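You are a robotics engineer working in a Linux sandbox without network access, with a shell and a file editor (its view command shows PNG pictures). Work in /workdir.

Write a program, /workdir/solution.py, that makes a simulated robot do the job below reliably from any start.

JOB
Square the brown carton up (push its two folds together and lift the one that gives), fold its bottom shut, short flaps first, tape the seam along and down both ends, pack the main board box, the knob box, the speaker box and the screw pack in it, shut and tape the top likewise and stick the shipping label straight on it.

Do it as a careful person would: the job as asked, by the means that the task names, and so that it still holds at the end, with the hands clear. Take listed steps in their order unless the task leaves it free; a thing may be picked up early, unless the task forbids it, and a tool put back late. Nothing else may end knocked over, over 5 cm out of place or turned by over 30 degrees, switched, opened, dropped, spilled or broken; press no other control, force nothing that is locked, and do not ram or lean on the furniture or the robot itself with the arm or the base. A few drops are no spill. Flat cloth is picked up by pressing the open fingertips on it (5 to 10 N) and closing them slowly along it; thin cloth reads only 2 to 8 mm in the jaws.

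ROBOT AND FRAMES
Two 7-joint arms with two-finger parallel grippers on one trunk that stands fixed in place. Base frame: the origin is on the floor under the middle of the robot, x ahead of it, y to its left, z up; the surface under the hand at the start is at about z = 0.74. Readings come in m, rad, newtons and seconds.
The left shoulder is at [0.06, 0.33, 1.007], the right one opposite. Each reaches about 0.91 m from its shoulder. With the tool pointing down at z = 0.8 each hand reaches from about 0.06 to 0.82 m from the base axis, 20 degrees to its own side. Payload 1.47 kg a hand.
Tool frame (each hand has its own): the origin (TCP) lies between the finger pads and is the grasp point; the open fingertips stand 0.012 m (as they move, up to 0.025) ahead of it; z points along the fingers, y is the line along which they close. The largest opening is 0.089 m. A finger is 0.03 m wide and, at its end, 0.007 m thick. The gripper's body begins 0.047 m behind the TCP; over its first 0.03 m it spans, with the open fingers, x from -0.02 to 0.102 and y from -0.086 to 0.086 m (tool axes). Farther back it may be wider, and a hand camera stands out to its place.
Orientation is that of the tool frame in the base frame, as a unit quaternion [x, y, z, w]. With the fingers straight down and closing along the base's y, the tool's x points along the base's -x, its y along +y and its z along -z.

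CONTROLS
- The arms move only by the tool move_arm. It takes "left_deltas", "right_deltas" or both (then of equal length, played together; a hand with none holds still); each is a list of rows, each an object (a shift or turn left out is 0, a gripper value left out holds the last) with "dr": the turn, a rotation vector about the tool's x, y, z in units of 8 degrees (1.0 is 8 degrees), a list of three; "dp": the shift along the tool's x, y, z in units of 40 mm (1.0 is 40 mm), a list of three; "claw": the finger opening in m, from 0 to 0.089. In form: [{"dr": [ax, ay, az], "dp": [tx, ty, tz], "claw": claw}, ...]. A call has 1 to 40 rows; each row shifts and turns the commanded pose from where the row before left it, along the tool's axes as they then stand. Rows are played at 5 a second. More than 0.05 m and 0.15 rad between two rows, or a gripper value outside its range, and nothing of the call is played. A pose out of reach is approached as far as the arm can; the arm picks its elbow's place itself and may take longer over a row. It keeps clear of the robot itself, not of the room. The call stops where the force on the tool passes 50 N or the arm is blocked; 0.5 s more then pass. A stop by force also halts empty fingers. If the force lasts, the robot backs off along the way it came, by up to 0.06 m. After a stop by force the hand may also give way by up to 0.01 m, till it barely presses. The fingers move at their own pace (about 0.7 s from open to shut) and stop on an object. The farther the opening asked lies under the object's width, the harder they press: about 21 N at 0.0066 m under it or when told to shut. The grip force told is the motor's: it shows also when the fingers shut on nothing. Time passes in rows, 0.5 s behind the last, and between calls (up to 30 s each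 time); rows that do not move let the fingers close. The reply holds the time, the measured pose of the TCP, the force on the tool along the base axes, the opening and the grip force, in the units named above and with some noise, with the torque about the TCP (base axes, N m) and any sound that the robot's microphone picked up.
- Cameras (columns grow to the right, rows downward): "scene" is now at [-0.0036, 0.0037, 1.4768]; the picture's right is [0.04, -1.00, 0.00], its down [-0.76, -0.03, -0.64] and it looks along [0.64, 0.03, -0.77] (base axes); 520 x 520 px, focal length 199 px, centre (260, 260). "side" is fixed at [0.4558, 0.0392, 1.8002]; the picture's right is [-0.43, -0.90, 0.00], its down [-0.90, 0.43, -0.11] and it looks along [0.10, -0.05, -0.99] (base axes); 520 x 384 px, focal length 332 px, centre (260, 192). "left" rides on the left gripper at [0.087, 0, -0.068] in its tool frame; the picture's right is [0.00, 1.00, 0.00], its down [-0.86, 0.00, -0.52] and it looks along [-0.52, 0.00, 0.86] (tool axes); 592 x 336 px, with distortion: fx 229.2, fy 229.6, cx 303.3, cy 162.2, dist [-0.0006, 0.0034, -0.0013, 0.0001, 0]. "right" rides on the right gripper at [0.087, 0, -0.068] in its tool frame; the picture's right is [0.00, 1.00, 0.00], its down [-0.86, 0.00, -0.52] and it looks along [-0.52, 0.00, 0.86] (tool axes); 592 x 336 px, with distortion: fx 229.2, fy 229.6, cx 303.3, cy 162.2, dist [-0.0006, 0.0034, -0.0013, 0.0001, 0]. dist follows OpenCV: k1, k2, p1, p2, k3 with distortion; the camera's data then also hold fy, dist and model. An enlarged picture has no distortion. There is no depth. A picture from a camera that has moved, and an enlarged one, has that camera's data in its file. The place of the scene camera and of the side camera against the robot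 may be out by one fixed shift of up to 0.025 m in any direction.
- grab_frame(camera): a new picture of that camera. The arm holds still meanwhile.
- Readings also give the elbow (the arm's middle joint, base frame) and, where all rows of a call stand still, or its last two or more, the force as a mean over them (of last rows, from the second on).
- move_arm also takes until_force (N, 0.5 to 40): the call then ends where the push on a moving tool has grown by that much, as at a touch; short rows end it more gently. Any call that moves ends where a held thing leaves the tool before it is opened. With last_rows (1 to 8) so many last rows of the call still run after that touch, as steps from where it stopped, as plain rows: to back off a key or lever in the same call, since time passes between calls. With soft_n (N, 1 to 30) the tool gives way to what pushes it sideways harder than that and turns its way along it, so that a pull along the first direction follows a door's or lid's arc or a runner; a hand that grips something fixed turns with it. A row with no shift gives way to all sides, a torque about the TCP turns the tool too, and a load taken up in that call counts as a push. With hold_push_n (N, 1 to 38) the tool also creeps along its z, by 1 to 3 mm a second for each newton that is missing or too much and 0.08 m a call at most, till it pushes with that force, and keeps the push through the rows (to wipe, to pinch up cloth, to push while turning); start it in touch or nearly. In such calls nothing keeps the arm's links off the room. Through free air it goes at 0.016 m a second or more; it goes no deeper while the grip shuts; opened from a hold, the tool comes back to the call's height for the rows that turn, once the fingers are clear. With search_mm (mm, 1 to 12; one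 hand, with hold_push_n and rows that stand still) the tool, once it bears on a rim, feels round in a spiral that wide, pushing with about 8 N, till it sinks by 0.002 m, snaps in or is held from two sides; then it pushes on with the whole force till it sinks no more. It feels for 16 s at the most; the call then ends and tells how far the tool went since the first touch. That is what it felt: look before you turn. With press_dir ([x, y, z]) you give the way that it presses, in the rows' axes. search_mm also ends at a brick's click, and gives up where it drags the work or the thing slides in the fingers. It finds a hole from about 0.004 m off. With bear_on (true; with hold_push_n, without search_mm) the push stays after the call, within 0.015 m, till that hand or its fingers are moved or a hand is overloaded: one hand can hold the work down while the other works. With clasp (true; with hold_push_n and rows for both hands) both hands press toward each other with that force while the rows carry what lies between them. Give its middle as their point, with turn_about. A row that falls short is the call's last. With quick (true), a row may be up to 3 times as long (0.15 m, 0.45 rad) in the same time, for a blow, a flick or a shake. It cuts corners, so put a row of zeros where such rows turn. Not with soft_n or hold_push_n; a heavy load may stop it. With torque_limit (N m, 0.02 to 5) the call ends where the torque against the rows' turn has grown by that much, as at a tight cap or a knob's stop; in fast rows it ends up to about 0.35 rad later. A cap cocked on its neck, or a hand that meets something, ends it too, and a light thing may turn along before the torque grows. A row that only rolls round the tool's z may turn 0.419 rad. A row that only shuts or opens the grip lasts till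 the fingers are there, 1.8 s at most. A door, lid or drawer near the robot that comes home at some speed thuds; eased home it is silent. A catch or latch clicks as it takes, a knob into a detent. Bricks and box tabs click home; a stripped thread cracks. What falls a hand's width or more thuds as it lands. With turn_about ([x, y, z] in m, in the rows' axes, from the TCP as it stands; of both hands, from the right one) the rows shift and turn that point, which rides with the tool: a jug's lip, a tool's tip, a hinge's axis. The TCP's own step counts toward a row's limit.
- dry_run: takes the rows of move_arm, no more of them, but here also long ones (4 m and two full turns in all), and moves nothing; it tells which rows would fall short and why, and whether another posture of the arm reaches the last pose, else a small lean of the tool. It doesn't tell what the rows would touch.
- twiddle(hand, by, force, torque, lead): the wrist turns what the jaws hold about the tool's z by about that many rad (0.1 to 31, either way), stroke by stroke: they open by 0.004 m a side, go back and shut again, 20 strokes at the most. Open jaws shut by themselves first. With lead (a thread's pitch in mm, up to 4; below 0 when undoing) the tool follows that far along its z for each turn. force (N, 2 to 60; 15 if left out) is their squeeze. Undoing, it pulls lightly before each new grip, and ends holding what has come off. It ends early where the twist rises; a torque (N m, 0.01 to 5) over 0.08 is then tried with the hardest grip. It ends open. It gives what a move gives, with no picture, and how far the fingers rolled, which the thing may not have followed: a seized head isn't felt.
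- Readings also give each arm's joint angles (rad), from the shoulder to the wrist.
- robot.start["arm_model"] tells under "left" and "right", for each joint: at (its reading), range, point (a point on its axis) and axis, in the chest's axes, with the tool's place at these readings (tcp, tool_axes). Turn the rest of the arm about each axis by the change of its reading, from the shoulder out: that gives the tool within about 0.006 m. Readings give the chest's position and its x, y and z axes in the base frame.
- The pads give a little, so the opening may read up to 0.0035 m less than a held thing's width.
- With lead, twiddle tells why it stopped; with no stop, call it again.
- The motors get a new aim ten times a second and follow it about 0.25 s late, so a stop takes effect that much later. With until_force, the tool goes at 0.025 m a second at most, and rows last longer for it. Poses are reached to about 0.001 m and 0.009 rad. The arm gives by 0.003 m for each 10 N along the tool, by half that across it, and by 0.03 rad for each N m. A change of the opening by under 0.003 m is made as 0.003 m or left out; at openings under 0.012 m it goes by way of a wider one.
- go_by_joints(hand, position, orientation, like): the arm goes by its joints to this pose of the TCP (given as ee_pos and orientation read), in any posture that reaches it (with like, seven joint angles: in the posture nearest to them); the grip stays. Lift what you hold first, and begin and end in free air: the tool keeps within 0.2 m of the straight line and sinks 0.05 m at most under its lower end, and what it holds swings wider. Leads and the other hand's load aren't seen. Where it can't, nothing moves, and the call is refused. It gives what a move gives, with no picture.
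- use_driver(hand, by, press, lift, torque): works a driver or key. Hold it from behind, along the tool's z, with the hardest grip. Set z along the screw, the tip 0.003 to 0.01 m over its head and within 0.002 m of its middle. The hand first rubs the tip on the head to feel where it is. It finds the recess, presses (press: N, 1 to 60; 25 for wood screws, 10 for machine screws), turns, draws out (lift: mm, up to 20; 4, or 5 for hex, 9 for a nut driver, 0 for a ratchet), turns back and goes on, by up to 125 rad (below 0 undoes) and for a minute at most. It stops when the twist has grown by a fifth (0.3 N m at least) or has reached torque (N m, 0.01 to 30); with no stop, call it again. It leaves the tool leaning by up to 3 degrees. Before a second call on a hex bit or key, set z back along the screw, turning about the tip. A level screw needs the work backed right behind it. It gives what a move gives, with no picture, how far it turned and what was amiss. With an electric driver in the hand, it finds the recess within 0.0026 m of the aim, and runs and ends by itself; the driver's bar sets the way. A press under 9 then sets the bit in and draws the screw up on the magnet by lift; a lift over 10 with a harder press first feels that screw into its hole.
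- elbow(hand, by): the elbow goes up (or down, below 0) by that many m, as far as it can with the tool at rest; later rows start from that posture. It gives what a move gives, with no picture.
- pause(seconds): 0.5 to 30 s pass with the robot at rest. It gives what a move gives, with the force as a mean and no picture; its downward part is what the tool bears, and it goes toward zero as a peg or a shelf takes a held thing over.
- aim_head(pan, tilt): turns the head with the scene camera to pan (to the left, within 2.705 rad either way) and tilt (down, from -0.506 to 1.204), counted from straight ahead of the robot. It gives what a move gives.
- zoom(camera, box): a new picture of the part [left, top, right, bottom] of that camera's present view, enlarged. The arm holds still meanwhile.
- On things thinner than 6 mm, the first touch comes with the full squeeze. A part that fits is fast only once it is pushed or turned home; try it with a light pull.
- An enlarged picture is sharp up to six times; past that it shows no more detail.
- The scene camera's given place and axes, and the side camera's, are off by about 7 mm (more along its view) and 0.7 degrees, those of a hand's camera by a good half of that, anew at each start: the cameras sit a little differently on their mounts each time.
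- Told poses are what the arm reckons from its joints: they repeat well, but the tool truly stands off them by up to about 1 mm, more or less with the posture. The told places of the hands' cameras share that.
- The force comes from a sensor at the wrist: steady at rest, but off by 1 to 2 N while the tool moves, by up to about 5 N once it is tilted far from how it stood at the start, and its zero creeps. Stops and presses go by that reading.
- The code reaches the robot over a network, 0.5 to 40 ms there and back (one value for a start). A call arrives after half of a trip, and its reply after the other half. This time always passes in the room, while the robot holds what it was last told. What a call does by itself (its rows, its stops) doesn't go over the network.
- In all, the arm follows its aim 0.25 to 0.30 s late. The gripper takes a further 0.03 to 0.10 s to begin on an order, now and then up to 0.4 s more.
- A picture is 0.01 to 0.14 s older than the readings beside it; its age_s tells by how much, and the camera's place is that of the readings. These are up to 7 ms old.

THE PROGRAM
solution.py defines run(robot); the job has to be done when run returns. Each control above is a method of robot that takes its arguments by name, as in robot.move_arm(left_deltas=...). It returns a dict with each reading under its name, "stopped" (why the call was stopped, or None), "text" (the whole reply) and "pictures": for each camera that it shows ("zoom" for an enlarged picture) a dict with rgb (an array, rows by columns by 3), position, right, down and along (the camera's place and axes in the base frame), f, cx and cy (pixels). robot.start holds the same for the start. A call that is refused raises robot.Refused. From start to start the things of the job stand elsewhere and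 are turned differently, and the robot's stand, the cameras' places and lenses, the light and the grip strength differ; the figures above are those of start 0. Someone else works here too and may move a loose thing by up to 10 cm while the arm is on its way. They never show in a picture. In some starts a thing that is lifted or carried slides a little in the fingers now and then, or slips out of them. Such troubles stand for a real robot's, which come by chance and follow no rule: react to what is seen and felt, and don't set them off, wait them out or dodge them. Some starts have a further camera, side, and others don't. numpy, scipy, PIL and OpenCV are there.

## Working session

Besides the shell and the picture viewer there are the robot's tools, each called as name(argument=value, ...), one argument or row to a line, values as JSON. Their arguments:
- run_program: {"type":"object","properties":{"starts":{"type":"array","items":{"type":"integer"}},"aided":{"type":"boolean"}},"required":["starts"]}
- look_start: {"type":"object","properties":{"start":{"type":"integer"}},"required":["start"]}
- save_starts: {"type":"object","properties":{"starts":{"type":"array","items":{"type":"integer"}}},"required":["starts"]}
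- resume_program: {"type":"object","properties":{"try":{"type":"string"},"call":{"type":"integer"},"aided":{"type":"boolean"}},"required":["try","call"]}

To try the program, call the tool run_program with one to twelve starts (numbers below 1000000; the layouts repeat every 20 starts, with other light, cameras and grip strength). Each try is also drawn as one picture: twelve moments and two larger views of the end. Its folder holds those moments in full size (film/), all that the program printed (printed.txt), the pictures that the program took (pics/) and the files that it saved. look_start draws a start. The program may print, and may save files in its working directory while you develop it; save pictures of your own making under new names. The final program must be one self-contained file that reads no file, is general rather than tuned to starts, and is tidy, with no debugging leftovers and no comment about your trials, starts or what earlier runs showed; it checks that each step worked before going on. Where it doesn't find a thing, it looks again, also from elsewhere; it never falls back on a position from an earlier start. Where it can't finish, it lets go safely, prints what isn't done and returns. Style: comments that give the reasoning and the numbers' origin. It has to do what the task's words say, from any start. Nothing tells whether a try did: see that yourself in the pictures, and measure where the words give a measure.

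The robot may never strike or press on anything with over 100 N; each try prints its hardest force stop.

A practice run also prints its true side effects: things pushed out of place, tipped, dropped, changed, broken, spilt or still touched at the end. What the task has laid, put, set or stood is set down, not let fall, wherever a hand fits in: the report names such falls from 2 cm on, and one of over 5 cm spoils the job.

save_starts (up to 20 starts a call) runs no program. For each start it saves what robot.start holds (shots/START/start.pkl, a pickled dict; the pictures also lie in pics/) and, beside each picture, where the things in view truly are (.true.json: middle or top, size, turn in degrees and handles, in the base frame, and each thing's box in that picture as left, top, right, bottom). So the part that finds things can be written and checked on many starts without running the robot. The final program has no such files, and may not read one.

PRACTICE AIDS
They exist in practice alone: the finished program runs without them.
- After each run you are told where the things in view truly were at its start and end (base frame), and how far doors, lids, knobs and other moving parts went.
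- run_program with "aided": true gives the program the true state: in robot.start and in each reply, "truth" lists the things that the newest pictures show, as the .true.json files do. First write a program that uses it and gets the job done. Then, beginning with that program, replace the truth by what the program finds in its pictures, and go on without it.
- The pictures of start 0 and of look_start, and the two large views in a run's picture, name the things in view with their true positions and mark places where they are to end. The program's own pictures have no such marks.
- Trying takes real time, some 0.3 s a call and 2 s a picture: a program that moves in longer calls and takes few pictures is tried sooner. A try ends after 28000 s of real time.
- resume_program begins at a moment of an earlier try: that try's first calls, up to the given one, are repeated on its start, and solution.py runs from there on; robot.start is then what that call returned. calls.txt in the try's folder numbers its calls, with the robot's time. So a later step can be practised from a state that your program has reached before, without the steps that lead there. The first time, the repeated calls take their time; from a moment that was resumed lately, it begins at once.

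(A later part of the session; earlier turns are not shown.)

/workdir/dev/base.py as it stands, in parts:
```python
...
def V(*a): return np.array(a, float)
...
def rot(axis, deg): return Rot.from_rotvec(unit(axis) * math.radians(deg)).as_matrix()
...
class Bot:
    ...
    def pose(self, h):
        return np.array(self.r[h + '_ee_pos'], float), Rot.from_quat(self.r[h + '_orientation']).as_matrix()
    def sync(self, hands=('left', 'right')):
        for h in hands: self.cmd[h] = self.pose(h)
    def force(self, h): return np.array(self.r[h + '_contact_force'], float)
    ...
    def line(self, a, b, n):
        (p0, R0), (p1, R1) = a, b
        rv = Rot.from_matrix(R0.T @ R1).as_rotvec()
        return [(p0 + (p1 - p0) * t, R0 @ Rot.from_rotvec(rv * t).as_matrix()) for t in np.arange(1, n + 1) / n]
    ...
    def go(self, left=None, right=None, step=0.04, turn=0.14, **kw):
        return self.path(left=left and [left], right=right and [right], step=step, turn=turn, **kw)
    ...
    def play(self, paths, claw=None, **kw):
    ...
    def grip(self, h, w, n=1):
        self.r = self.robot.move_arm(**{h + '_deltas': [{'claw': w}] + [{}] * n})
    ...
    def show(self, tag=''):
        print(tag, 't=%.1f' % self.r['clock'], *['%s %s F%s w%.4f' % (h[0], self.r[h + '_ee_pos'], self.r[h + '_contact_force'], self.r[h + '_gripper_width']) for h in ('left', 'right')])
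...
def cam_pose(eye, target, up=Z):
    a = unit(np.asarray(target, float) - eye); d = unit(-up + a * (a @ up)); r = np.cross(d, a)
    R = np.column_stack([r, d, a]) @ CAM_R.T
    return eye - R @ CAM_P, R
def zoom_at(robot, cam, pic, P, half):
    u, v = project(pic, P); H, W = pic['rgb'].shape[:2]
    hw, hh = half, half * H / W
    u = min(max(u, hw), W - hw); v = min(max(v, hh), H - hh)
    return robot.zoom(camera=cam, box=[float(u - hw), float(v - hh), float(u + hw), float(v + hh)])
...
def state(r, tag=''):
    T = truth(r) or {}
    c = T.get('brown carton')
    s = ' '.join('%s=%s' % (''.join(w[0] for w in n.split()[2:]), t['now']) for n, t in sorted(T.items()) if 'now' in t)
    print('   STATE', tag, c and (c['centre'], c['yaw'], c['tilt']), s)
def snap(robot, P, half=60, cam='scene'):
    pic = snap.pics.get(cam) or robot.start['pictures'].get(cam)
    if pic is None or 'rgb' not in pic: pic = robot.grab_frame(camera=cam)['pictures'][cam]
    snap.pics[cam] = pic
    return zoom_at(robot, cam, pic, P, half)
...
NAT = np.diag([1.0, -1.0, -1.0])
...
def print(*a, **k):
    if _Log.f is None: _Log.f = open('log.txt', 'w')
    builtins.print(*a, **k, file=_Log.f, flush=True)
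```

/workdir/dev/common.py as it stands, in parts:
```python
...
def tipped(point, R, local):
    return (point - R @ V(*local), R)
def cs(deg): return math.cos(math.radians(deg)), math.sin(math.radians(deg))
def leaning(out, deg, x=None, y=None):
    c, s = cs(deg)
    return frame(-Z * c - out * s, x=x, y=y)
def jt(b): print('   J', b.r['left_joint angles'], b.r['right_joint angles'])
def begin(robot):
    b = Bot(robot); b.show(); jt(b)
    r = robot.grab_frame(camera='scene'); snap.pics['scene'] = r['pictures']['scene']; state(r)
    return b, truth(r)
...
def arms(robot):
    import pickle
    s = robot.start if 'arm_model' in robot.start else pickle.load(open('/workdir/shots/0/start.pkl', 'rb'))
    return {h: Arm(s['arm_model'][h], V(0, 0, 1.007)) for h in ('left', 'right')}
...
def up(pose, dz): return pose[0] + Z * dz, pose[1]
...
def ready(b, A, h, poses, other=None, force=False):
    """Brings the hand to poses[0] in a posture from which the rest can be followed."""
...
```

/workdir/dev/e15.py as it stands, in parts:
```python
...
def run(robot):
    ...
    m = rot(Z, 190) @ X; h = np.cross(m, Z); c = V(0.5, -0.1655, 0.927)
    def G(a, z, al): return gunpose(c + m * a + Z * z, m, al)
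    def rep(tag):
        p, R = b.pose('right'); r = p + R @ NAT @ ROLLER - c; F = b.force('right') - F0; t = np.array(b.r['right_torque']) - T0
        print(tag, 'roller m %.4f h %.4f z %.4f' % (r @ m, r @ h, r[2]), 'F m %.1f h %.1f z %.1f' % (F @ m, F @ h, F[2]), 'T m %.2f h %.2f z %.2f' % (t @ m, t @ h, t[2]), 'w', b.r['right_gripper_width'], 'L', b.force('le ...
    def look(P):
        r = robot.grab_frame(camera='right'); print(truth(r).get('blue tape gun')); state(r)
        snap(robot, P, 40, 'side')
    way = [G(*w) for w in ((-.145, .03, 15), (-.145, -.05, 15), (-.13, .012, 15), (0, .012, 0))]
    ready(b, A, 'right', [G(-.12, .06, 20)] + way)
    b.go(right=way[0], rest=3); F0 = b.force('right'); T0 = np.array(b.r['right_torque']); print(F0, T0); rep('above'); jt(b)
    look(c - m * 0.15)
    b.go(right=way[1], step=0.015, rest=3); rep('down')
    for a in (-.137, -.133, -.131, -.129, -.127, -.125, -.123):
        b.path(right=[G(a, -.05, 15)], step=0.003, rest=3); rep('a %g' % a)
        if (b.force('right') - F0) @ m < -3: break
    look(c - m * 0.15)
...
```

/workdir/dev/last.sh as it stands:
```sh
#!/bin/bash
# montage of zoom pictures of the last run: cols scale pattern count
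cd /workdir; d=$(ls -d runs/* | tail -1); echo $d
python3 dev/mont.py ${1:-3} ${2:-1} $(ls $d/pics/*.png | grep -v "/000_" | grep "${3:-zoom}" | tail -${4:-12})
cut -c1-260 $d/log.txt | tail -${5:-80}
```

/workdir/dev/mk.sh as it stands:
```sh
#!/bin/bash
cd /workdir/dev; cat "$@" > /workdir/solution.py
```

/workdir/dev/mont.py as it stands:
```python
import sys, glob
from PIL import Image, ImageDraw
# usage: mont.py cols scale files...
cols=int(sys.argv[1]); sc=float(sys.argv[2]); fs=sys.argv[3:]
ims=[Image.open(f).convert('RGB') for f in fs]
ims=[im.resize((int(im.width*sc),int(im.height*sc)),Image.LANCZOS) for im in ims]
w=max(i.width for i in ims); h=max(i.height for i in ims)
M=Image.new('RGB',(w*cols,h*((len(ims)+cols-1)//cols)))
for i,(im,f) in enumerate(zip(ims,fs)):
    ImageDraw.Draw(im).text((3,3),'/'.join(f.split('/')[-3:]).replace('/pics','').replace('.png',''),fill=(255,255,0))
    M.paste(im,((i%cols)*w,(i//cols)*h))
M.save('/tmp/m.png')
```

View /tmp/m.png

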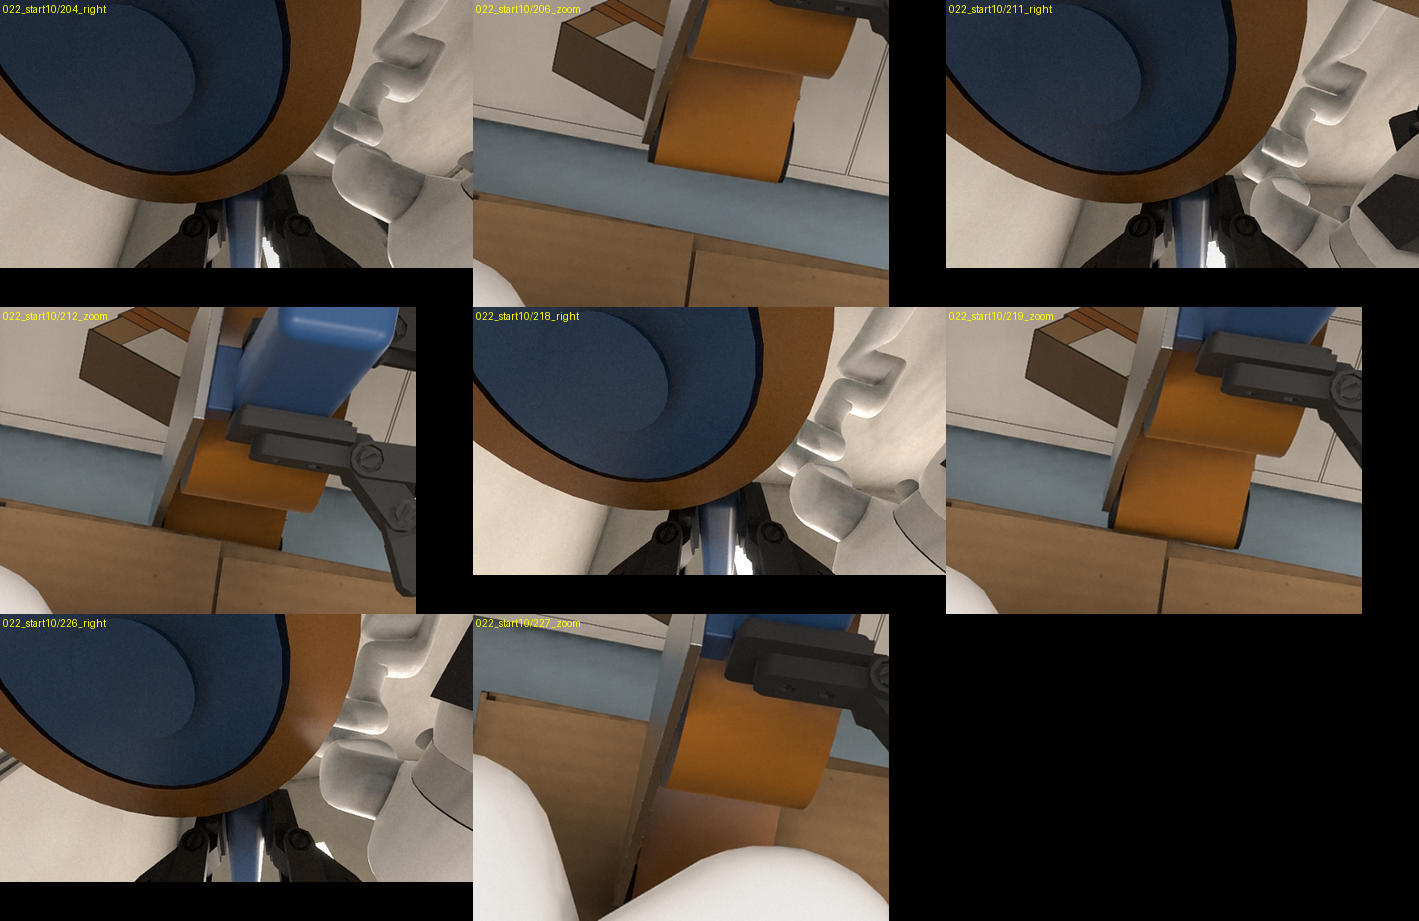

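```bash
cd /workdir
tail -3 runs/022_start10/calls.txt; cd dev; python3 - <<'E'
s=open('e15.py').read()
i=s.index("    way = [G(*w)")
s=s[:i]+'''    F0 = V(-0.2, -0.2, -4.4); T0 = V(0, 0, 0)
    b.cmd['right'] = G(-0.04, 0.012, 0)
    def roll(pts, n):
        for p in pts:
            g = G(*p); b.play({'right': b.line(b.cmd['right'], g, n) + [g] * 2}); rep('to %s' % (np.round(p, 4),))
    RQ = leaning(h, 35, x=m); pin = tipped(c + m * 0.03 + h * 0.068 + Z * 0.002, RQ, (0, 0.007 * np.sign(RQ[2, 1] * -1), 0.0243))
    b.sync(['left']); b.go(left=up(b.cmd['left'], 0.025)); b.grip('left', 0.0, 2); state(b.r)
    b.go(left=up(pin, 0.015)); b.go(left=pin, step=0.005); jt(b)
    b.play({'left': [b.cmd['left']] * 8}, hold_push_n=12, bear_on=True, press_dir=(RQ.T @ -Z).tolist()); b.show('pin'); state(b.r)
    roll([(a, 0.012, np.interp(a, (-.04, .117), (0, 47))) for a in (0, .04, .08, .117)], 6)
    look(c)
    roll([(0.117 + 0.0125 * cs(ph)[1], 0.012 * cs(ph)[0], 47) for ph in (30, 60, 90)], 3)
    roll([(0.1295, z, 47) for z in (-0.015, -0.035, -0.055, -0.07)], 4)
    look(c + m * 0.12); snap(robot, c + m * 0.12, 40); jt(b)
    def blade(al):
        ca, sa = cs(al); return 0.0125 * sa - 0.0255 * ca, 0.0125 * ca + 0.0255 * sa
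    for al in (43, 40, 37, 34, 31, 28):
        dm, dz = blade(al)
        roll([(max(0.1295, 0.1175 - dm), -0.07 + blade(47)[1] - dz, al)], 2)
    look(c + m * 0.12); snap(robot, c + m * 0.12, 40)
'''
open('e16.py','w').write(s)
E
./mk.sh base.py kin.py common.py e16.py
```

```text
178 374.5 s move_arm
179 374.5 s grab_frame
180 374.5 s zoom
```

resume_program(
  try="022_start10",
  call=180,
  aided=true,
)

```text
start 10: the program ran to its end; ended at 412 s after 32 calls; force stops 0; side effects: sk carton back bottom is still touched; sk gun is still touched; picture: runs/023_start10/film.png
truly, at the start (base frame, m): brown carton middle [0.445, -0.116, 0.742], turned -88.0 degrees; main board box middle [0.423, 0.09, 0.753], turned 17.0 degrees; brown carton inside top [0.403, -0.117, 0.833], turned -88.0 degrees; knob box middle [0.45, 0.229, 0.754], turned 26.0 degrees; speaker box middle [0.584, 0.296, 0.755], turned 97.0 degrees; screw pack middle [0.566, 0.136, 0.756], turned -119.0 degrees; shipping label middle [0.676, 0.129, 0.815], turned -84.0 degrees; brown carton left wall middle [0.444, -0.091, 0.749], turned to 2.0 degrees (shut 90.0, open 0.0); brown carton left bottom flap middle [0.354, -0.094, 0.749], turned to 0.0 degrees (shut 90.0, open 0.0); brown carton front bottom flap middle [0.351, -0.119, 0.742], turned to 0.0 degrees (shut 90.0, open 0.0); brown carton left top flap middle [0.534, -0.087, 0.749], turned to 0.0 degrees (shut 90.0, open 0.0); brown carton front top flap middle [0.539, -0.112, 0.742], turned to 0.0 degrees (shut 90.0, open 0.0); brown carton back wall middle [0.452, -0.295, 0.752], turned to 178.0 degrees (shut 90.0, open 0.0); brown carton back bottom flap middle [0.358, -0.299, 0.752], turned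 to 0.0 degrees (shut 90.0, open 0.0); brown carton back top flap middle [0.546, -0.292, 0.752], turned to 0.0 degrees (shut 90.0, open 0.0); label feeder middle [0.702, 0.131, 0.777], turned -84.0 degrees
truly, at the end (base frame, m): brown carton middle [0.524, -0.254, 0.879], turned 12.0 degrees; main board box middle [0.424, 0.083, 0.753], turned 17.0 degrees; brown carton inside top [0.505, -0.164, 0.921], turned 12.0 degrees; knob box middle [0.45, 0.229, 0.754], turned 26.0 degrees; speaker box middle [0.584, 0.296, 0.755], turned 97.0 degrees; screw pack middle [0.566, 0.136, 0.756], turned -119.0 degrees; shipping label middle [0.676, 0.129, 0.815], turned -84.0 degrees; brown carton back bottom flap middle [0.501, -0.118, 0.927], turned to 90.2 degrees (shut 90.0, open 0.0); blue tape gun middle [0.341, -0.194, 1.01], turned 10.0 degrees; brown carton back wall middle [0.491, -0.073, 0.879], turned to 92.1 degrees (shut 90.0, open 0.0); brown carton left bottom flap middle [0.439, -0.18, 0.923], turned to 90.0 degrees (shut 90.0, open 0.0); brown carton front bottom flap middle [0.515, -0.209, 0.927], turned to 90.1 degrees (shut 90.0, open 0.0); brown carton right bottom flap middle [0.577, -0.147, 0.923], turned to 90.0 degrees (shut 90.0, open 0.0); brown carton left wall middle [0.394, -0.188, 0.879], turned to 87.9 degrees (shut 90.0, open 0.0); brown carton back top flap middle [0.491, -0.073, 0.785], turned to 0.0 degrees (shut 90.0, open 0.0); brown carton right wall middle [0.622, -0.138, 0.879], turned to 87.9 degrees (shut 90.0, open 0.0)
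truly, parts that move: brown carton left wall turns from 90 (shut) to 0 (open) degrees: 2 at the start, 2 to 87.9 on the way, 87.9 at the end; brown carton left bottom flap turns from 90 (shut) to 0 (open) degrees: 0 at the start, 0 to 90 on the way, 90 at the end; brown carton front bottom flap turns from 90 (shut) to 0 (open) degrees: 0 at the start, 0 to 90.3 on the way, 90.1 at the end; brown carton left top flap turns from 90 (shut) to 0 (open) degrees: 0 at the start, 0 to 0 on the way, 0 at the end; brown carton front top flap turns from 90 (shut) to 0 (open) degrees: 0 at the start, 0 to 2.5 on the way, 2.5 at the end; brown carton back wall turns from 90 (shut) to 0 (open) degrees: 178 at the start, 92.1 to 178 on the way, 92.1 at the end; brown carton back bottom flap turns from 90 (shut) to 0 (open) degrees: 0 at the start, 0 to 90.3 on the way, 90.2 at the end; brown carton back top flap turns from 90 (shut) to 0 (open) degrees: 0 at the start, -1.8 to 0 on the way, 0 at the end
```

```bash
cd /workdir; dev/last.sh 3 0.8 "zoom" 8 70 | cut -c1-200
```

```text
runs/023_start10
 t=374.5 l [0.4229, -0.1774, 0.9445] F[-0.5, -0.3, 13.4] w0.0720 r [0.5707, -0.1605, 1.1216] F[0.9, 0.4, 4.6] w0.0220
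   J [0.871, 0.545, 0.108, 1.367, -0.059, 1.222, -1.984] [-0.401, 0.407, 0.286, 1.684, 1.318, 1.798, 1.049]
   STATE  ([0.513, -0.257, 0.879], 10.0, 90) bbf=90.3 bw=92.1 fbf=90.3 ftf=2.5 lbf=90.0 ltf=0.0 lw=87.9 rbf=90.0
   !! ['stopped in row 1 (left hand): the held thing left the tool; the commanded pose is now the measured one']
   STATE  ([0.513, -0.257, 0.879], 10.0, 90) bbf=90.2 btf=-0.8 bw=92.1 fbf=90.2 lbf=90.0 ltf=0.0 lw=87.9 rbf=90.0
   J [0.517, 0.133, 0.244, 2.108, 0.703, 0.504, -2.766] [-0.401, 0.407, 0.286, 1.684, 1.316, 1.798, 1.052]
pin t=383.2 l [0.458, -0.0967, 0.95] F[-2.0, 0.2, 11.8] w0.0000 r [0.5706, -0.1604, 1.1219] F[0.0, 0.1, -4.3] w0.0220
   STATE  ([0.514, -0.258, 0.879], 10.0, 90) bbf=90.2 btf=-1.8 bw=92.1 fbf=90.2 lbf=90.0 lw=87.9 rbf=90.0 rw=87.9
   !! ['heard: rip']
to [ 0.      0.012  11.9745] roller m -0.0004 h 0.0012 z 0.0131 F m -0.9 h 0.4 z 6.8 T m -0.02 h -0.05 z -0.03 w 0.022 L [-2.   0.1 11.7]
   !! ['heard: rip']
to [ 0.04   0.012 23.949] roller m 0.0382 h 0.0009 z 0.0136 F m -1.1 h 0.2 z 6.8 T m -0.09 h -0.28 z -0.02 w 0.022 L [-1.9  0.1 11.6]
   !! ['heard: rip']
to [ 0.08    0.012  35.9236] roller m 0.0777 h 0.0009 z 0.0138 F m -0.3 h 0.1 z 7.3 T m -0.09 h -0.38 z 0.00 w 0.022 L [-1.8  0.  11.6]
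   !! ['heard: rip']
to [ 0.117  0.012 47.   ] roller m 0.1152 h 0.0002 z 0.0140 F m 0.2 h 0.4 z 6.5 T m 0.01 h -0.39 z 0.03 w 0.022 L [-1.8  0.1 11.5]
{'name': 'blue tape gun', 'centre': [0.314, -0.199, 1.072], 'size': [0.307, 0.125, 0.058], 'yaw': 10.0, 'tilt': 90, 'foot_top_z': [0.923, 1.221], 'handles': [[0.234, -0.214, 1.121]]}
   STATE  ([0.514, -0.258, 0.879], 10.0, 90) bbf=90.3 btf=-1.7 bw=92.1 fbf=90.2 lbf=90.0 lw=87.9 rbf=90.0 rw=87.9
to [ 0.1233  0.0104 47.    ] roller m 0.1241 h -0.0000 z 0.0089 F m -0.2 h 0.4 z -0.1 T m 0.01 h 0.25 z -0.02 w 0.022 L [-1.9  0.2 11.8]
to [ 0.1278  0.006  47.    ] roller m 0.1284 h 0.0005 z 0.0048 F m -0.0 h 0.2 z 0.1 T m 0.04 h 0.26 z -0.04 w 0.022 L [-2.   0.3 11.7]
to [ 0.1295  0.     47.    ] roller m 0.1297 h 0.0004 z -0.0010 F m -0.3 h 0.4 z 0.3 T m 0.08 h 0.26 z -0.01 w 0.022 L [-2.   0.1 11.8]
to [ 0.1295 -0.015  47.    ] roller m 0.1292 h -0.0000 z -0.0156 F m 0.5 h -0.0 z 0.0 T m 0.03 h 0.37 z -0.02 w 0.022 L [-1.8  0.1 11.7]
to [ 0.1295 -0.035  47.    ] roller m 0.1288 h -0.0001 z -0.0351 F m 0.2 h 0.4 z 0.2 T m 0.05 h 0.31 z 0.00 w 0.022 L [-1.9  0.2 11.7]
to [ 0.1295 -0.055  47.    ] roller m 0.1292 h 0.0007 z -0.0558 F m 0.3 h 0.5 z 0.0 T m 0.01 h 0.35 z 0.02 w 0.022 L [-1.8  0.3 11.8]
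to [ 0.1295 -0.07   47.    ] roller m 0.1288 h 0.0003 z -0.0710 F m 0.6 h 0.1 z 0.0 T m 0.02 h 0.38 z -0.02 w 0.022 L [-1.8  0.3 11.7]
{'name': 'blue tape gun', 'centre': [0.303, -0.201, 0.988], 'size': [0.307, 0.125, 0.058], 'yaw': 10.0, 'tilt': 90, 'foot_top_z': [0.838, 1.138], 'handles': [[0.224, -0.216, 1.039]]}
   STATE  ([0.514, -0.258, 0.879], 10.0, 90) bbf=90.2 btf=-1.6 bw=92.1 fbf=90.2 lbf=90.0 lw=87.9 rbf=90.0 rw=87.9
   J [0.511, 0.14, 0.253, 2.114, 0.731, 0.482, -2.798] [-0.586, -0.197, 0.021, 2.726, 0.925, 1.977, -0.351]
to [ 0.1295 -0.0694 43.    ] roller m 0.1287 h 0.0006 z -0.0694 F m 2.5 h 0.0 z 1.0 T m 0.07 h 0.38 z -0.10 w 0.022 L [-2.2  1.1 12. ]
to [ 0.1295 -0.0688 40.    ] roller m 0.1302 h 0.0014 z -0.0690 F m 5.4 h 0.1 z 2.6 T m 0.04 h 0.44 z -0.13 w 0.022 L [ 0.  -0.2 11.2]
to [ 0.1303 -0.0682 37.    ] roller m 0.1311 h 0.0009 z -0.0687 F m 4.9 h 0.3 z 2.1 T m 0.05 h 0.52 z -0.13 w 0.022 L [ 1.6 -0.4 11.7]
to [ 0.1317 -0.0674 34.    ] roller m 0.1339 h 0.0014 z -0.0678 F m 7.6 h 0.1 z 4.2 T m 0.06 h 0.63 z -0.10 w 0.022 L [ 2.1  0.  11.5]
to [ 0.1329 -0.0667 31.    ] roller m 0.1350 h 0.0017 z -0.0666 F m 9.8 h -1.1 z 6.2 T m 0.09 h 0.70 z -0.09 w 0.022 L [ 3.5  0.5 11.3]
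to [ 0.1341 -0.0658 28.    ] roller m 0.1376 h 0.0020 z -0.0652 F m 11.0 h -0.9 z 8.1 T m 0.03 h 0.70 z -0.02 w 0.022 L [ 3.7  1.9 11.5]
{'name': 'blue tape gun', 'centre': [0.341, -0.194, 1.01], 'size': [0.307, 0.125, 0.058], 'yaw': 10.0, 'tilt': 90, 'foot_top_z': [0.845, 1.175], 'handles': [[0.283, -0.204, 1.085]]}
   STATE  ([0.524, -0.254, 0.879], 12.0, 90) bbf=90.2 btf=0.0 bw=92.1 fbf=90.1 lbf=90.0 lw=87.9 rbf=90.0 rw=87.9
```

View /tmp/m.png

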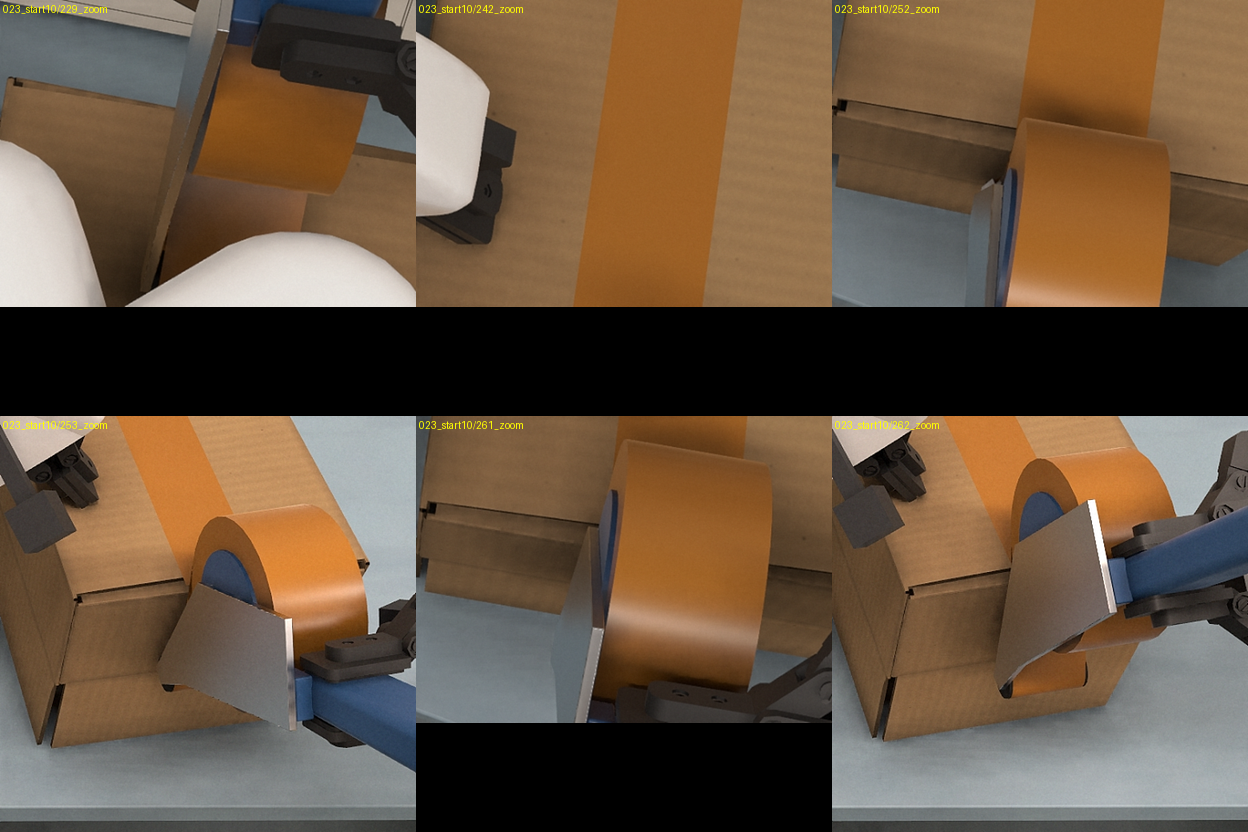

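```bash
cd /workdir; grep -n "" runs/023_start10/calls.txt | sed -n 186,212p | cut -d: -f2 | tr '\n' ';'; cd dev; python3 - <<'E'
s=open('e16.py').read()
i=s.index("    RQ = leaning")
s=s[:i]+'''    b.cmd['right'] = G(0.1341, -0.0658, 28)
    for a in (0.15, 0.17, 0.2):
        roll([(a, -0.066, 28)], 3); snap(robot, c + m * 0.13 - Z * 0.03, 35)
    print(b.r['text'])
    b.go(left=up(b.cmd['left'], 0.05)); state(b.r)
    eye = c + m * 0.16 + h * 0.2 + Z * 0.08
    P = cam_pose(eye, c + m * 0.14 - Z * 0.04, up=-Z)
    b.go(left=(c + h * 0.25 + Z * 0.15, None))
    ready(b, A, 'left', [P]); robot.grab_frame(camera='left')
    eye = c - m * 0.17 + h * 0.16 + Z * 0.1
    P = cam_pose(eye, c - m * 0.11 - Z * 0.02, up=Z)
    b.go(left=(c + h * 0.25 + Z * 0.15, None))
    ready(b, A, 'left', [P]); r = robot.grab_frame(camera='left'); state(r)
'''
open('e17.py','w').write(s)
E
./mk.sh base.py kin.py common.py e17.py
```

```text
186 383.2 s move_arm;187 385.4 s move_arm;188 387.5 s move_arm;189 389.7 s move_arm;190 391.8 s move_arm;191 391.8 s grab_frame;192 391.9 s grab_frame;193 391.9 s zoom;194 393.4 s move_arm;195 395.0 s move_arm;196 396.5 s move_arm;197 398.3 s move_arm;198 400.0 s move_arm;199 401.8 s move_arm;200 403.5 s move_arm;201 403.5 s grab_frame;202 403.5 s zoom;203 403.6 s zoom;204 404.9 s move_arm;205 406.3 s move_arm;206 407.6 s move_arm;207 408.9 s move_arm;208 410.3 s move_arm;209 411.6 s move_arm;210 411.7 s grab_frame;211 411.7 s zoom;212 411.7 s zoom;
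```

resume_program(
  try="023_start10",
  call=212,
  aided=true,
)

```text
start 10: the program ran to its end; ended at 428 s after 14 calls; force stops 0; side effects: sk gun is still touched; picture: runs/024_start10/film.png
truly, at the start (base frame, m): brown carton middle [0.445, -0.116, 0.742], turned -88.0 degrees; main board box middle [0.423, 0.09, 0.753], turned 17.0 degrees; brown carton inside top [0.403, -0.117, 0.833], turned -88.0 degrees; knob box middle [0.45, 0.229, 0.754], turned 26.0 degrees; speaker box middle [0.584, 0.296, 0.755], turned 97.0 degrees; screw pack middle [0.566, 0.136, 0.756], turned -119.0 degrees; shipping label middle [0.676, 0.129, 0.815], turned -84.0 degrees; brown carton left wall middle [0.444, -0.091, 0.749], turned to 2.0 degrees (shut 90.0, open 0.0); brown carton left bottom flap middle [0.354, -0.094, 0.749], turned to 0.0 degrees (shut 90.0, open 0.0); brown carton front bottom flap middle [0.351, -0.119, 0.742], turned to 0.0 degrees (shut 90.0, open 0.0); brown carton left top flap middle [0.534, -0.087, 0.749], turned to 0.0 degrees (shut 90.0, open 0.0); brown carton front top flap middle [0.539, -0.112, 0.742], turned to 0.0 degrees (shut 90.0, open 0.0); brown carton back wall middle [0.452, -0.295, 0.752], turned to 178.0 degrees (shut 90.0, open 0.0); brown carton back bottom flap middle [0.358, -0.299, 0.752], turned to 0.0 degrees (shut 90.0, open 0.0); brown carton back top flap middle [0.546, -0.292, 0.752], turned to 0.0 degrees (shut 90.0, open 0.0); label feeder middle [0.702, 0.131, 0.777], turned -84.0 degrees
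truly, at the end (base frame, m): brown carton middle [0.543, -0.273, 0.879], turned 10.0 degrees; main board box middle [0.424, 0.083, 0.753], turned 17.0 degrees; brown carton inside top [0.528, -0.183, 0.921], turned 10.0 degrees; knob box middle [0.45, 0.229, 0.754], turned 26.0 degrees; speaker box middle [0.584, 0.296, 0.755], turned 97.0 degrees; screw pack middle [0.566, 0.136, 0.756], turned -119.0 degrees; shipping label middle [0.676, 0.129, 0.815], turned -84.0 degrees; blue tape gun middle [0.282, -0.205, 1.003], turned 12.0 degrees; brown carton right bottom flap middle [0.601, -0.169, 0.923], turned to 90.0 degrees (shut 90.0, open 0.0); brown carton back wall middle [0.518, -0.091, 0.879], turned to 92.1 degrees (shut 90.0, open 0.0); brown carton right wall middle [0.646, -0.162, 0.879], turned to 87.9 degrees (shut 90.0, open 0.0); brown carton back bottom flap middle [0.526, -0.136, 0.927], turned to 90.2 degrees (shut 90.0, open 0.0); brown carton right top flap middle [0.646, -0.163, 0.789], turned to 0.0 degrees (shut 90.0, open 0.0); brown carton back top flap middle [0.518, -0.091, 0.785], turned to -0.5 degrees (shut 90.0, open 0.0); brown carton front bottom flap middle [0.536, -0.228, 0.927], turned to 90.1 degrees (shut 90.0, open 0.0); brown carton left wall middle [0.416, -0.202, 0.879], turned to 87.9 degrees (shut 90.0, open 0.0)
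truly, parts that move: brown carton left wall turns from 90 (shut) to 0 (open) degrees: 2 at the start, 2 to 87.9 on the way, 87.9 at the end; brown carton left bottom flap turns from 90 (shut) to 0 (open) degrees: 0 at the start, 0 to 90 on the way, 90 at the end; brown carton front bottom flap turns from 90 (shut) to 0 (open) degrees: 0 at the start, 0 to 90.3 on the way, 90.1 at the end; brown carton left top flap turns from 90 (shut) to 0 (open) degrees: 0 at the start, 0 to 0 on the way, 0 at the end; brown carton front top flap turns from 90 (shut) to 0 (open) degrees: 0 at the start, 0 to 0 on the way, 0 at the end; brown carton back wall turns from 90 (shut) to 0 (open) degrees: 178 at the start, 92.1 to 178 on the way, 92.1 at the end; brown carton back bottom flap turns from 90 (shut) to 0 (open) degrees: 0 at the start, 0 to 90.3 on the way, 90.2 at the end; brown carton back top flap turns from 90 (shut) to 0 (open) degrees: 0 at the start, -1.8 to 0 on the way, -0.5 at the end
```

```bash
cd /workdir; dev/last.sh 3 0.8 "zoom\|left" 6 70 | cut -c1-200
```

```text
runs/024_start10
 t=411.7 l [0.463, -0.0941, 0.95] F[3.7, 1.7, 11.4] w0.0000 r [0.3098, -0.208, 1.0369] F[-11.1, -3.0, 3.7] w0.0220
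   J [0.51, 0.143, 0.25, 2.114, 0.735, 0.469, -2.803] [-0.548, -0.173, 0.075, 2.595, 1.049, 2.0, 0.113]
   STATE  ([0.524, -0.254, 0.879], 12.0, 90) bbf=90.2 btf=0.0 bw=92.1 fbf=90.1 lbf=90.0 lw=87.9 rbf=90.0 rw=87.9
to [ 0.15  -0.066 28.   ] roller m 0.1490 h 0.0005 z -0.0669 F m -0.1 h 0.1 z 0.0 T m 0.01 h 0.21 z -0.02 w 0.022 L [ 3.6  0.9 11.5]
to [ 0.17  -0.066 28.   ] roller m 0.1678 h 0.0001 z -0.0667 F m -0.2 h 0.3 z -0.1 T m 0.00 h 0.21 z 0.00 w 0.022 L [ 3.6  0.9 11.5]
   !! ['heard: snap']
to [ 0.2   -0.066 28.   ] roller m 0.1978 h -0.0002 z -0.0669 F m -0.2 h 0.1 z -0.1 T m 0.00 h 0.20 z -0.02 w 0.022 L [ 3.5  0.6 11.4]
clock: 416.5
left_ee_pos: [0.4631, -0.0946, 0.9502]
left_orientation: [-0.088, 0.948, -0.305, 0.036]
left_contact_force: [3.5, 0.6, 11.4]
left_mean force: [3.52, 0.7, 11.45]
left_still pressing with: 12
left_torque: [-0.02, -0.13, 0.09]
left_gripper_width: 0.0
left_gripper_force: 19.7
left_joint angles: [0.51, 0.145, 0.251, 2.112, 0.737, 0.471, -2.805]
left_elbow: [0.134, 0.274, 1.2901]
right_ee_pos: [0.2486, -0.2199, 1.0344]
right_orientation: [0.638, -0.304, -0.416, -0.572]
right_contact_force: [0.0, -0.1, -4.5]
right_mean force: [-0.3, 0.0, -4.38]
right_torque: [-0.04, 0.2, -0.02]
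right_gripper_width: 0.022
right_gripper_force: 24.8
right_joint angles: [-0.665, -0.335, 0.04, 2.742, 0.913, 2.087, 0.052]
right_elbow: [0.024, -0.2991, 1.3009]
right joints allow a turn about the tool's z of: [3.142, -3.142]
chest position: [-0.0001, 0.0001, 1.0071]
chest axes: [[1.0, 0.0, 0.0], [0.0, 1.0, 0.0], [0.0, 0.0, 1.0]]
head pan, tilt: [0.0, 0.956]
heard: snap
   STATE  ([0.523, -0.254, 0.879], 12.0, 90) bbf=90.2 btf=-0.3 bw=92.1 fbf=90.1 lbf=90.0 lw=87.9 rbf=90.0 rw=87.9
   ready left direct 10.66 best 0.21 [-0.59  1.09  1.87  2.22 -1.22  1.05 -2.68] [-0.59  1.09  1.87  2.22 -1.22  1.05 -2.68]
   lowest 0.801 arm gap 0.263
   J [-0.593, 1.065, 1.869, 2.225, -1.204, 1.031, -2.686] [-0.665, -0.335, 0.04, 2.742, 0.913, 2.087, 0.052]
   ready left direct 5.96 best 0.22 [-0.1   0.91  0.48  1.42  1.24  1.27 -2.23] [-0.1   0.91  0.48  1.42  1.24  1.27 -2.23]
   lowest 0.910 arm gap 0.349
   J [-0.11, 0.913, 0.489, 1.421, 1.229, 1.271, -2.225] [-0.665, -0.339, 0.04, 2.745, 0.913, 2.089, 0.054]
   STATE  ([0.543, -0.273, 0.879], 10.0, 90) bbf=90.2 btf=-0.5 bw=92.1 fbf=90.1 lw=87.9 rbf=90.0 rtf=0.0 rw=87.9
```

View /tmp/m.png

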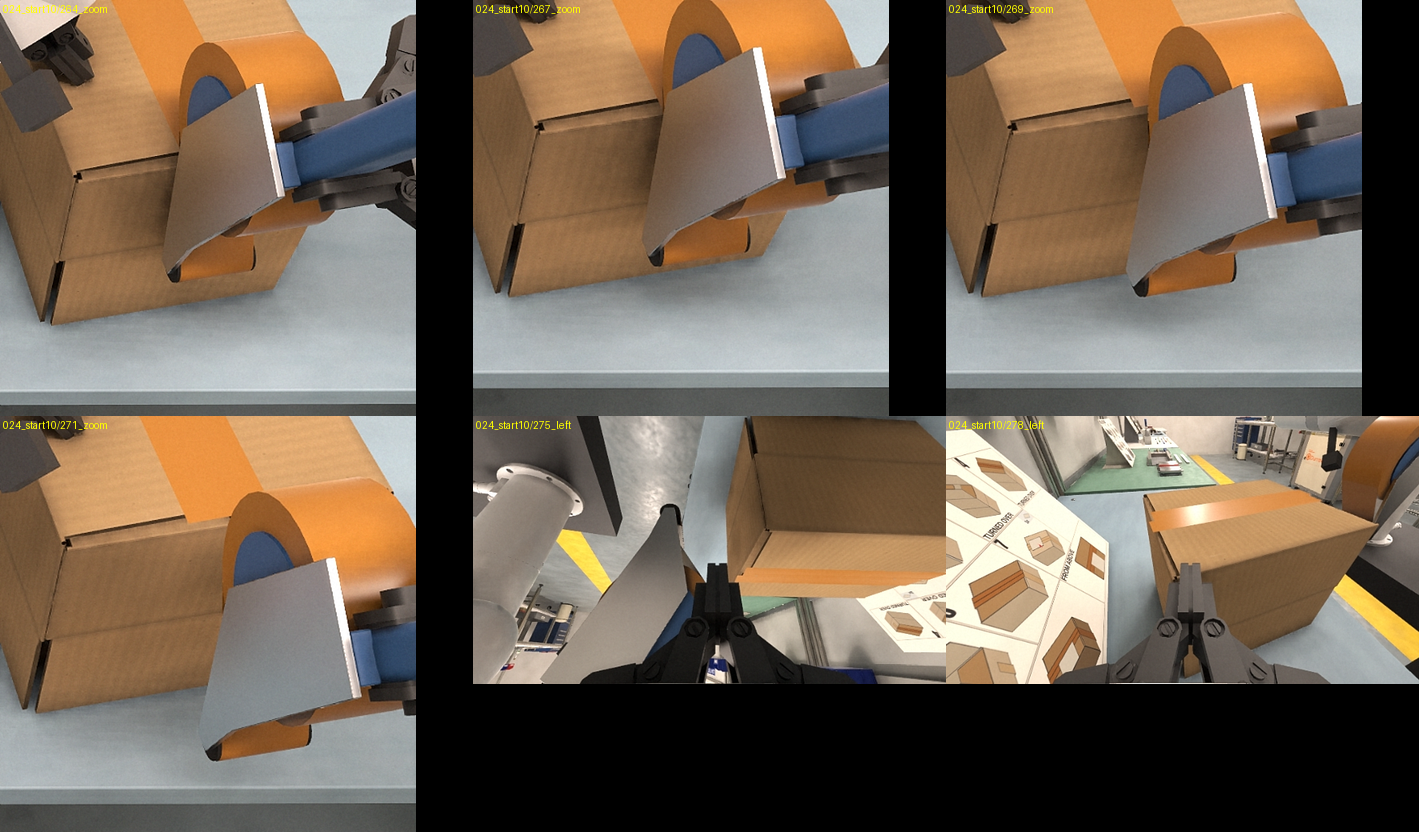

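```bash
cd /workdir
grep -n "" runs/022_start10/calls.txt | sed -n 155,166p | cut -d: -f2 | tr '\n' ';'; cd dev; cat > e18.py <<'E'
ROLLER = V(0.1815, -0.036, -0.009)
def gunpose(roller, m, al):
    h = np.cross(m, Z); ca, sa = cs(al)
    G = np.column_stack([-Z * ca - m * sa, -m * ca + Z * sa, -h])
    return roller - G @ ROLLER, G @ NAT
def run(robot):
    b, T = begin(robot); A = arms(robot)
    m = rot(Z, 190) @ X; h = np.cross(m, Z); c = V(0.5, -0.1655, 0.927)
    F0 = V(-0.2, -0.2, -4.4)
    def G(a, z, al): return gunpose(c + m * a + Z * z, m, al)
    def rep(tag):
        p, R = b.pose('right'); r = p + R @ NAT @ ROLLER - c; F = b.force('right') - F0; t = np.array(b.r['right_torque'])
        print(tag, 'roller m %.4f h %.4f z %.4f' % (r @ m, r @ h, r[2]), 'F m %.1f h %.1f z %.1f' % (F @ m, F @ h, F[2]), 'T m %.2f h %.2f z %.2f' % (t @ m, t @ h, t[2]), 'w', b.r['right_gripper_width'], 'L', b.force('left'))
    def roll(pts, n):
        for p in pts:
            g = G(*p); b.play({'right': b.line(b.cmd['right'], g, n) + [g] * 2}); rep('to %s' % (np.round(p, 4),))
    b.cmd['right'] = (b.cmd['right'][0] + Z * 0.0012, b.cmd['right'][1])
    roll([(-.135, -.06, 15), (-.126, -.06, 15), (-.123, -.06, 15)], 3)
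    a = -.123
    for z in (-.055, -.045, -.03, -.015, 0):
        a += np.clip(5 + (b.force('right') - F0) @ m, -2, 2) * 0.0008
        roll([(a, z, 15)], 3)
    roll([(-0.1168 + (a + 0.1168) * cs(ph)[0], 0.012 * cs(ph)[1], 15) for ph in (30, 60, 90)], 3)
    roll([(-.04, 0.012, 0)], 12)
    RQ = leaning(h, 35, x=m); pin = tipped(c + m * 0.03 + h * 0.068 + Z * 0.002, RQ, (0, 0.007 * np.sign(RQ[2, 1] * -1), 0.0243))
    b.sync(['left']); b.go(left=up(b.cmd['left'], 0.025)); b.grip('left', 0.0, 2); state(b.r)
    b.go(left=up(pin, 0.015)); b.go(left=pin, step=0.005)
    b.play({'left': [b.cmd['left']] * 8}, hold_push_n=18, bear_on=True, press_dir=(RQ.T @ -Z).tolist()); b.show('pin'); state(b.r)
    roll([(a, np.interp(a, (-.04, .117), (0.012, 0.008)), np.interp(a, (-.04, .117), (0, 56))) for a in (.04, .117)], 12)
    roll([(0.1168 + 0.008 * cs(ph)[1], 0.008 * cs(ph)[0], 56) for ph in (30, 60, 90)], 3)
    a = 0.1248
    for z in (-.005, -.015, -.03, -.045, -.06):
        a += np.clip((b.force('right') - F0) @ m - 5, -2, 2) * 0.0005
        roll([(a, z, 56)], 3)
    state(b.r); jt(b)
    roll([(a, -.06, 68), (a, -.06, 80)], 4); jt(b)
    for a in (.135, .145, .16, .175, .19, .205, .22):
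        roll([(a, -.06, 70)], 2)
    snap(robot, c + m * 0.13 - Z * 0.03, 35)
    b.sync(['left']); b.go(left=up(b.cmd['left'], 0.05)); state(b.r)
    b.go(left=(c + h * 0.3 + Z * 0.2, None))
    P = cam_pose(c - m * 0.19 + h * 0.17 + Z * 0.09, c - m * 0.11 + Z * 0.02, up=Z)
    ready(b, A, 'left', [up(P, 0.12), P]); b.go(left=P); r = robot.grab_frame(camera='left'); state(r)
    zoom_at(robot, 'left', r['pictures']['left'], c - m * 0.117 - Z * 0.02, 100)
E
./mk.sh base.py kin.py common.py e18.py
```

```text
155 345.0 s grab_frame;156 348.6 s move_arm;157 350.1 s move_arm;158 350.1 s grab_frame;159 350.1 s grab_frame;160 350.1 s zoom;161 352.5 s move_arm;162 354.2 s move_arm;163 355.8 s move_arm;164 357.1 s move_arm;165 357.1 s grab_frame;166 357.2 s zoom;
```

resume_program(
  try="022_start10",
  call=161,
  aided=true,
)

```text
start 10: the program ran to its end; ended at 419 s after 44 calls; force stops 0; side effects: sk gun is still touched; picture: runs/025_start10/film.png
truly, at the start (base frame, m): brown carton middle [0.445, -0.116, 0.742], turned -88.0 degrees; main board box middle [0.423, 0.09, 0.753], turned 17.0 degrees; brown carton inside top [0.403, -0.117, 0.833], turned -88.0 degrees; knob box middle [0.45, 0.229, 0.754], turned 26.0 degrees; speaker box middle [0.584, 0.296, 0.755], turned 97.0 degrees; screw pack middle [0.566, 0.136, 0.756], turned -119.0 degrees; shipping label middle [0.676, 0.129, 0.815], turned -84.0 degrees; brown carton left wall middle [0.444, -0.091, 0.749], turned to 2.0 degrees (shut 90.0, open 0.0); brown carton left bottom flap middle [0.354, -0.094, 0.749], turned to 0.0 degrees (shut 90.0, open 0.0); brown carton front bottom flap middle [0.351, -0.119, 0.742], turned to 0.0 degrees (shut 90.0, open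 0.0); brown carton left top flap middle [0.534, -0.087, 0.749], turned to 0.0 degrees (shut 90.0, open 0.0); brown carton front top flap middle [0.539, -0.112, 0.742], turned to 0.0 degrees (shut 90.0, open 0.0); brown carton back wall middle [0.452, -0.295, 0.752], turned to 178.0 degrees (shut 90.0, open 0.0); brown carton back bottom flap middle [0.358, -0.299, 0.752], turned to 0.0 degrees (shut 90.0, open 0.0); brown carton back top flap middle [0.546, -0.292, 0.752], turned to 0.0 degrees (shut 90.0, open 0.0); label feeder middle [0.702, 0.131, 0.777], turned -84.0 degrees
truly, at the end (base frame, m): brown carton middle [0.516, -0.256, 0.879], turned 11.0 degrees; main board box middle [0.424, 0.083, 0.753], turned 17.0 degrees; brown carton inside top [0.498, -0.166, 0.921], turned 11.0 degrees; knob box middle [0.45, 0.229, 0.754], turned 26.0 degrees; speaker box middle [0.584, 0.296, 0.755], turned 97.0 degrees; screw pack middle [0.566, 0.136, 0.756], turned -119.0 degrees; shipping label middle [0.676, 0.129, 0.815], turned -84.0 degrees; blue tape gun middle [0.208, -0.222, 0.951], turned -21.0 degrees; brown carton right wall middle [0.616, -0.144, 0.879], turned to 87.9 degrees (shut 90.0, open 0.0); brown carton right bottom flap middle [0.571, -0.151, 0.923], turned to 90.0 degrees (shut 90.0, open 0.0); brown carton back bottom flap middle [0.496, -0.119, 0.927], turned to 90.3 degrees (shut 90.0, open 0.0); brown carton back wall middle [0.488, -0.075, 0.879], turned to 92.1 degrees (shut 90.0, open 0.0); brown carton right top flap middle [0.617, -0.144, 0.789], turned to 0.0 degrees (shut 90.0, open 0.0); brown carton front bottom flap middle [0.507, -0.211, 0.927], turned to 90.2 degrees (shut 90.0, open 0.0); brown carton back top flap middle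 [0.488, -0.074, 0.785], turned to -0.5 degrees (shut 90.0, open 0.0); brown carton left wall middle [0.387, -0.187, 0.879], turned to 87.9 degrees (shut 90.0, open 0.0)
truly, parts that move: brown carton left wall turns from 90 (shut) to 0 (open) degrees: 2 at the start, 2 to 87.9 on the way, 87.9 at the end; brown carton left bottom flap turns from 90 (shut) to 0 (open) degrees: 0 at the start, 0 to 90 on the way, 90 at the end; brown carton front bottom flap turns from 90 (shut) to 0 (open) degrees: 0 at the start, 0 to 90.3 on the way, 90.2 at the end; brown carton left top flap turns from 90 (shut) to 0 (open) degrees: 0 at the start, 0 to 0 on the way, 0 at the end; brown carton front top flap turns from 90 (shut) to 0 (open) degrees: 0 at the start, 0 to 2.6 on the way, 1.4 at the end; brown carton back wall turns from 90 (shut) to 0 (open) degrees: 178 at the start, 92.1 to 178 on the way, 92.1 at the end; brown carton back bottom flap turns from 90 (shut) to 0 (open) degrees: 0 at the start, 0 to 90.3 on the way, 90.3 at the end; brown carton back top flap turns from 90 (shut) to 0 (open) degrees: 0 at the start, -2.4 to 0 on the way, -0.5 at the end
```

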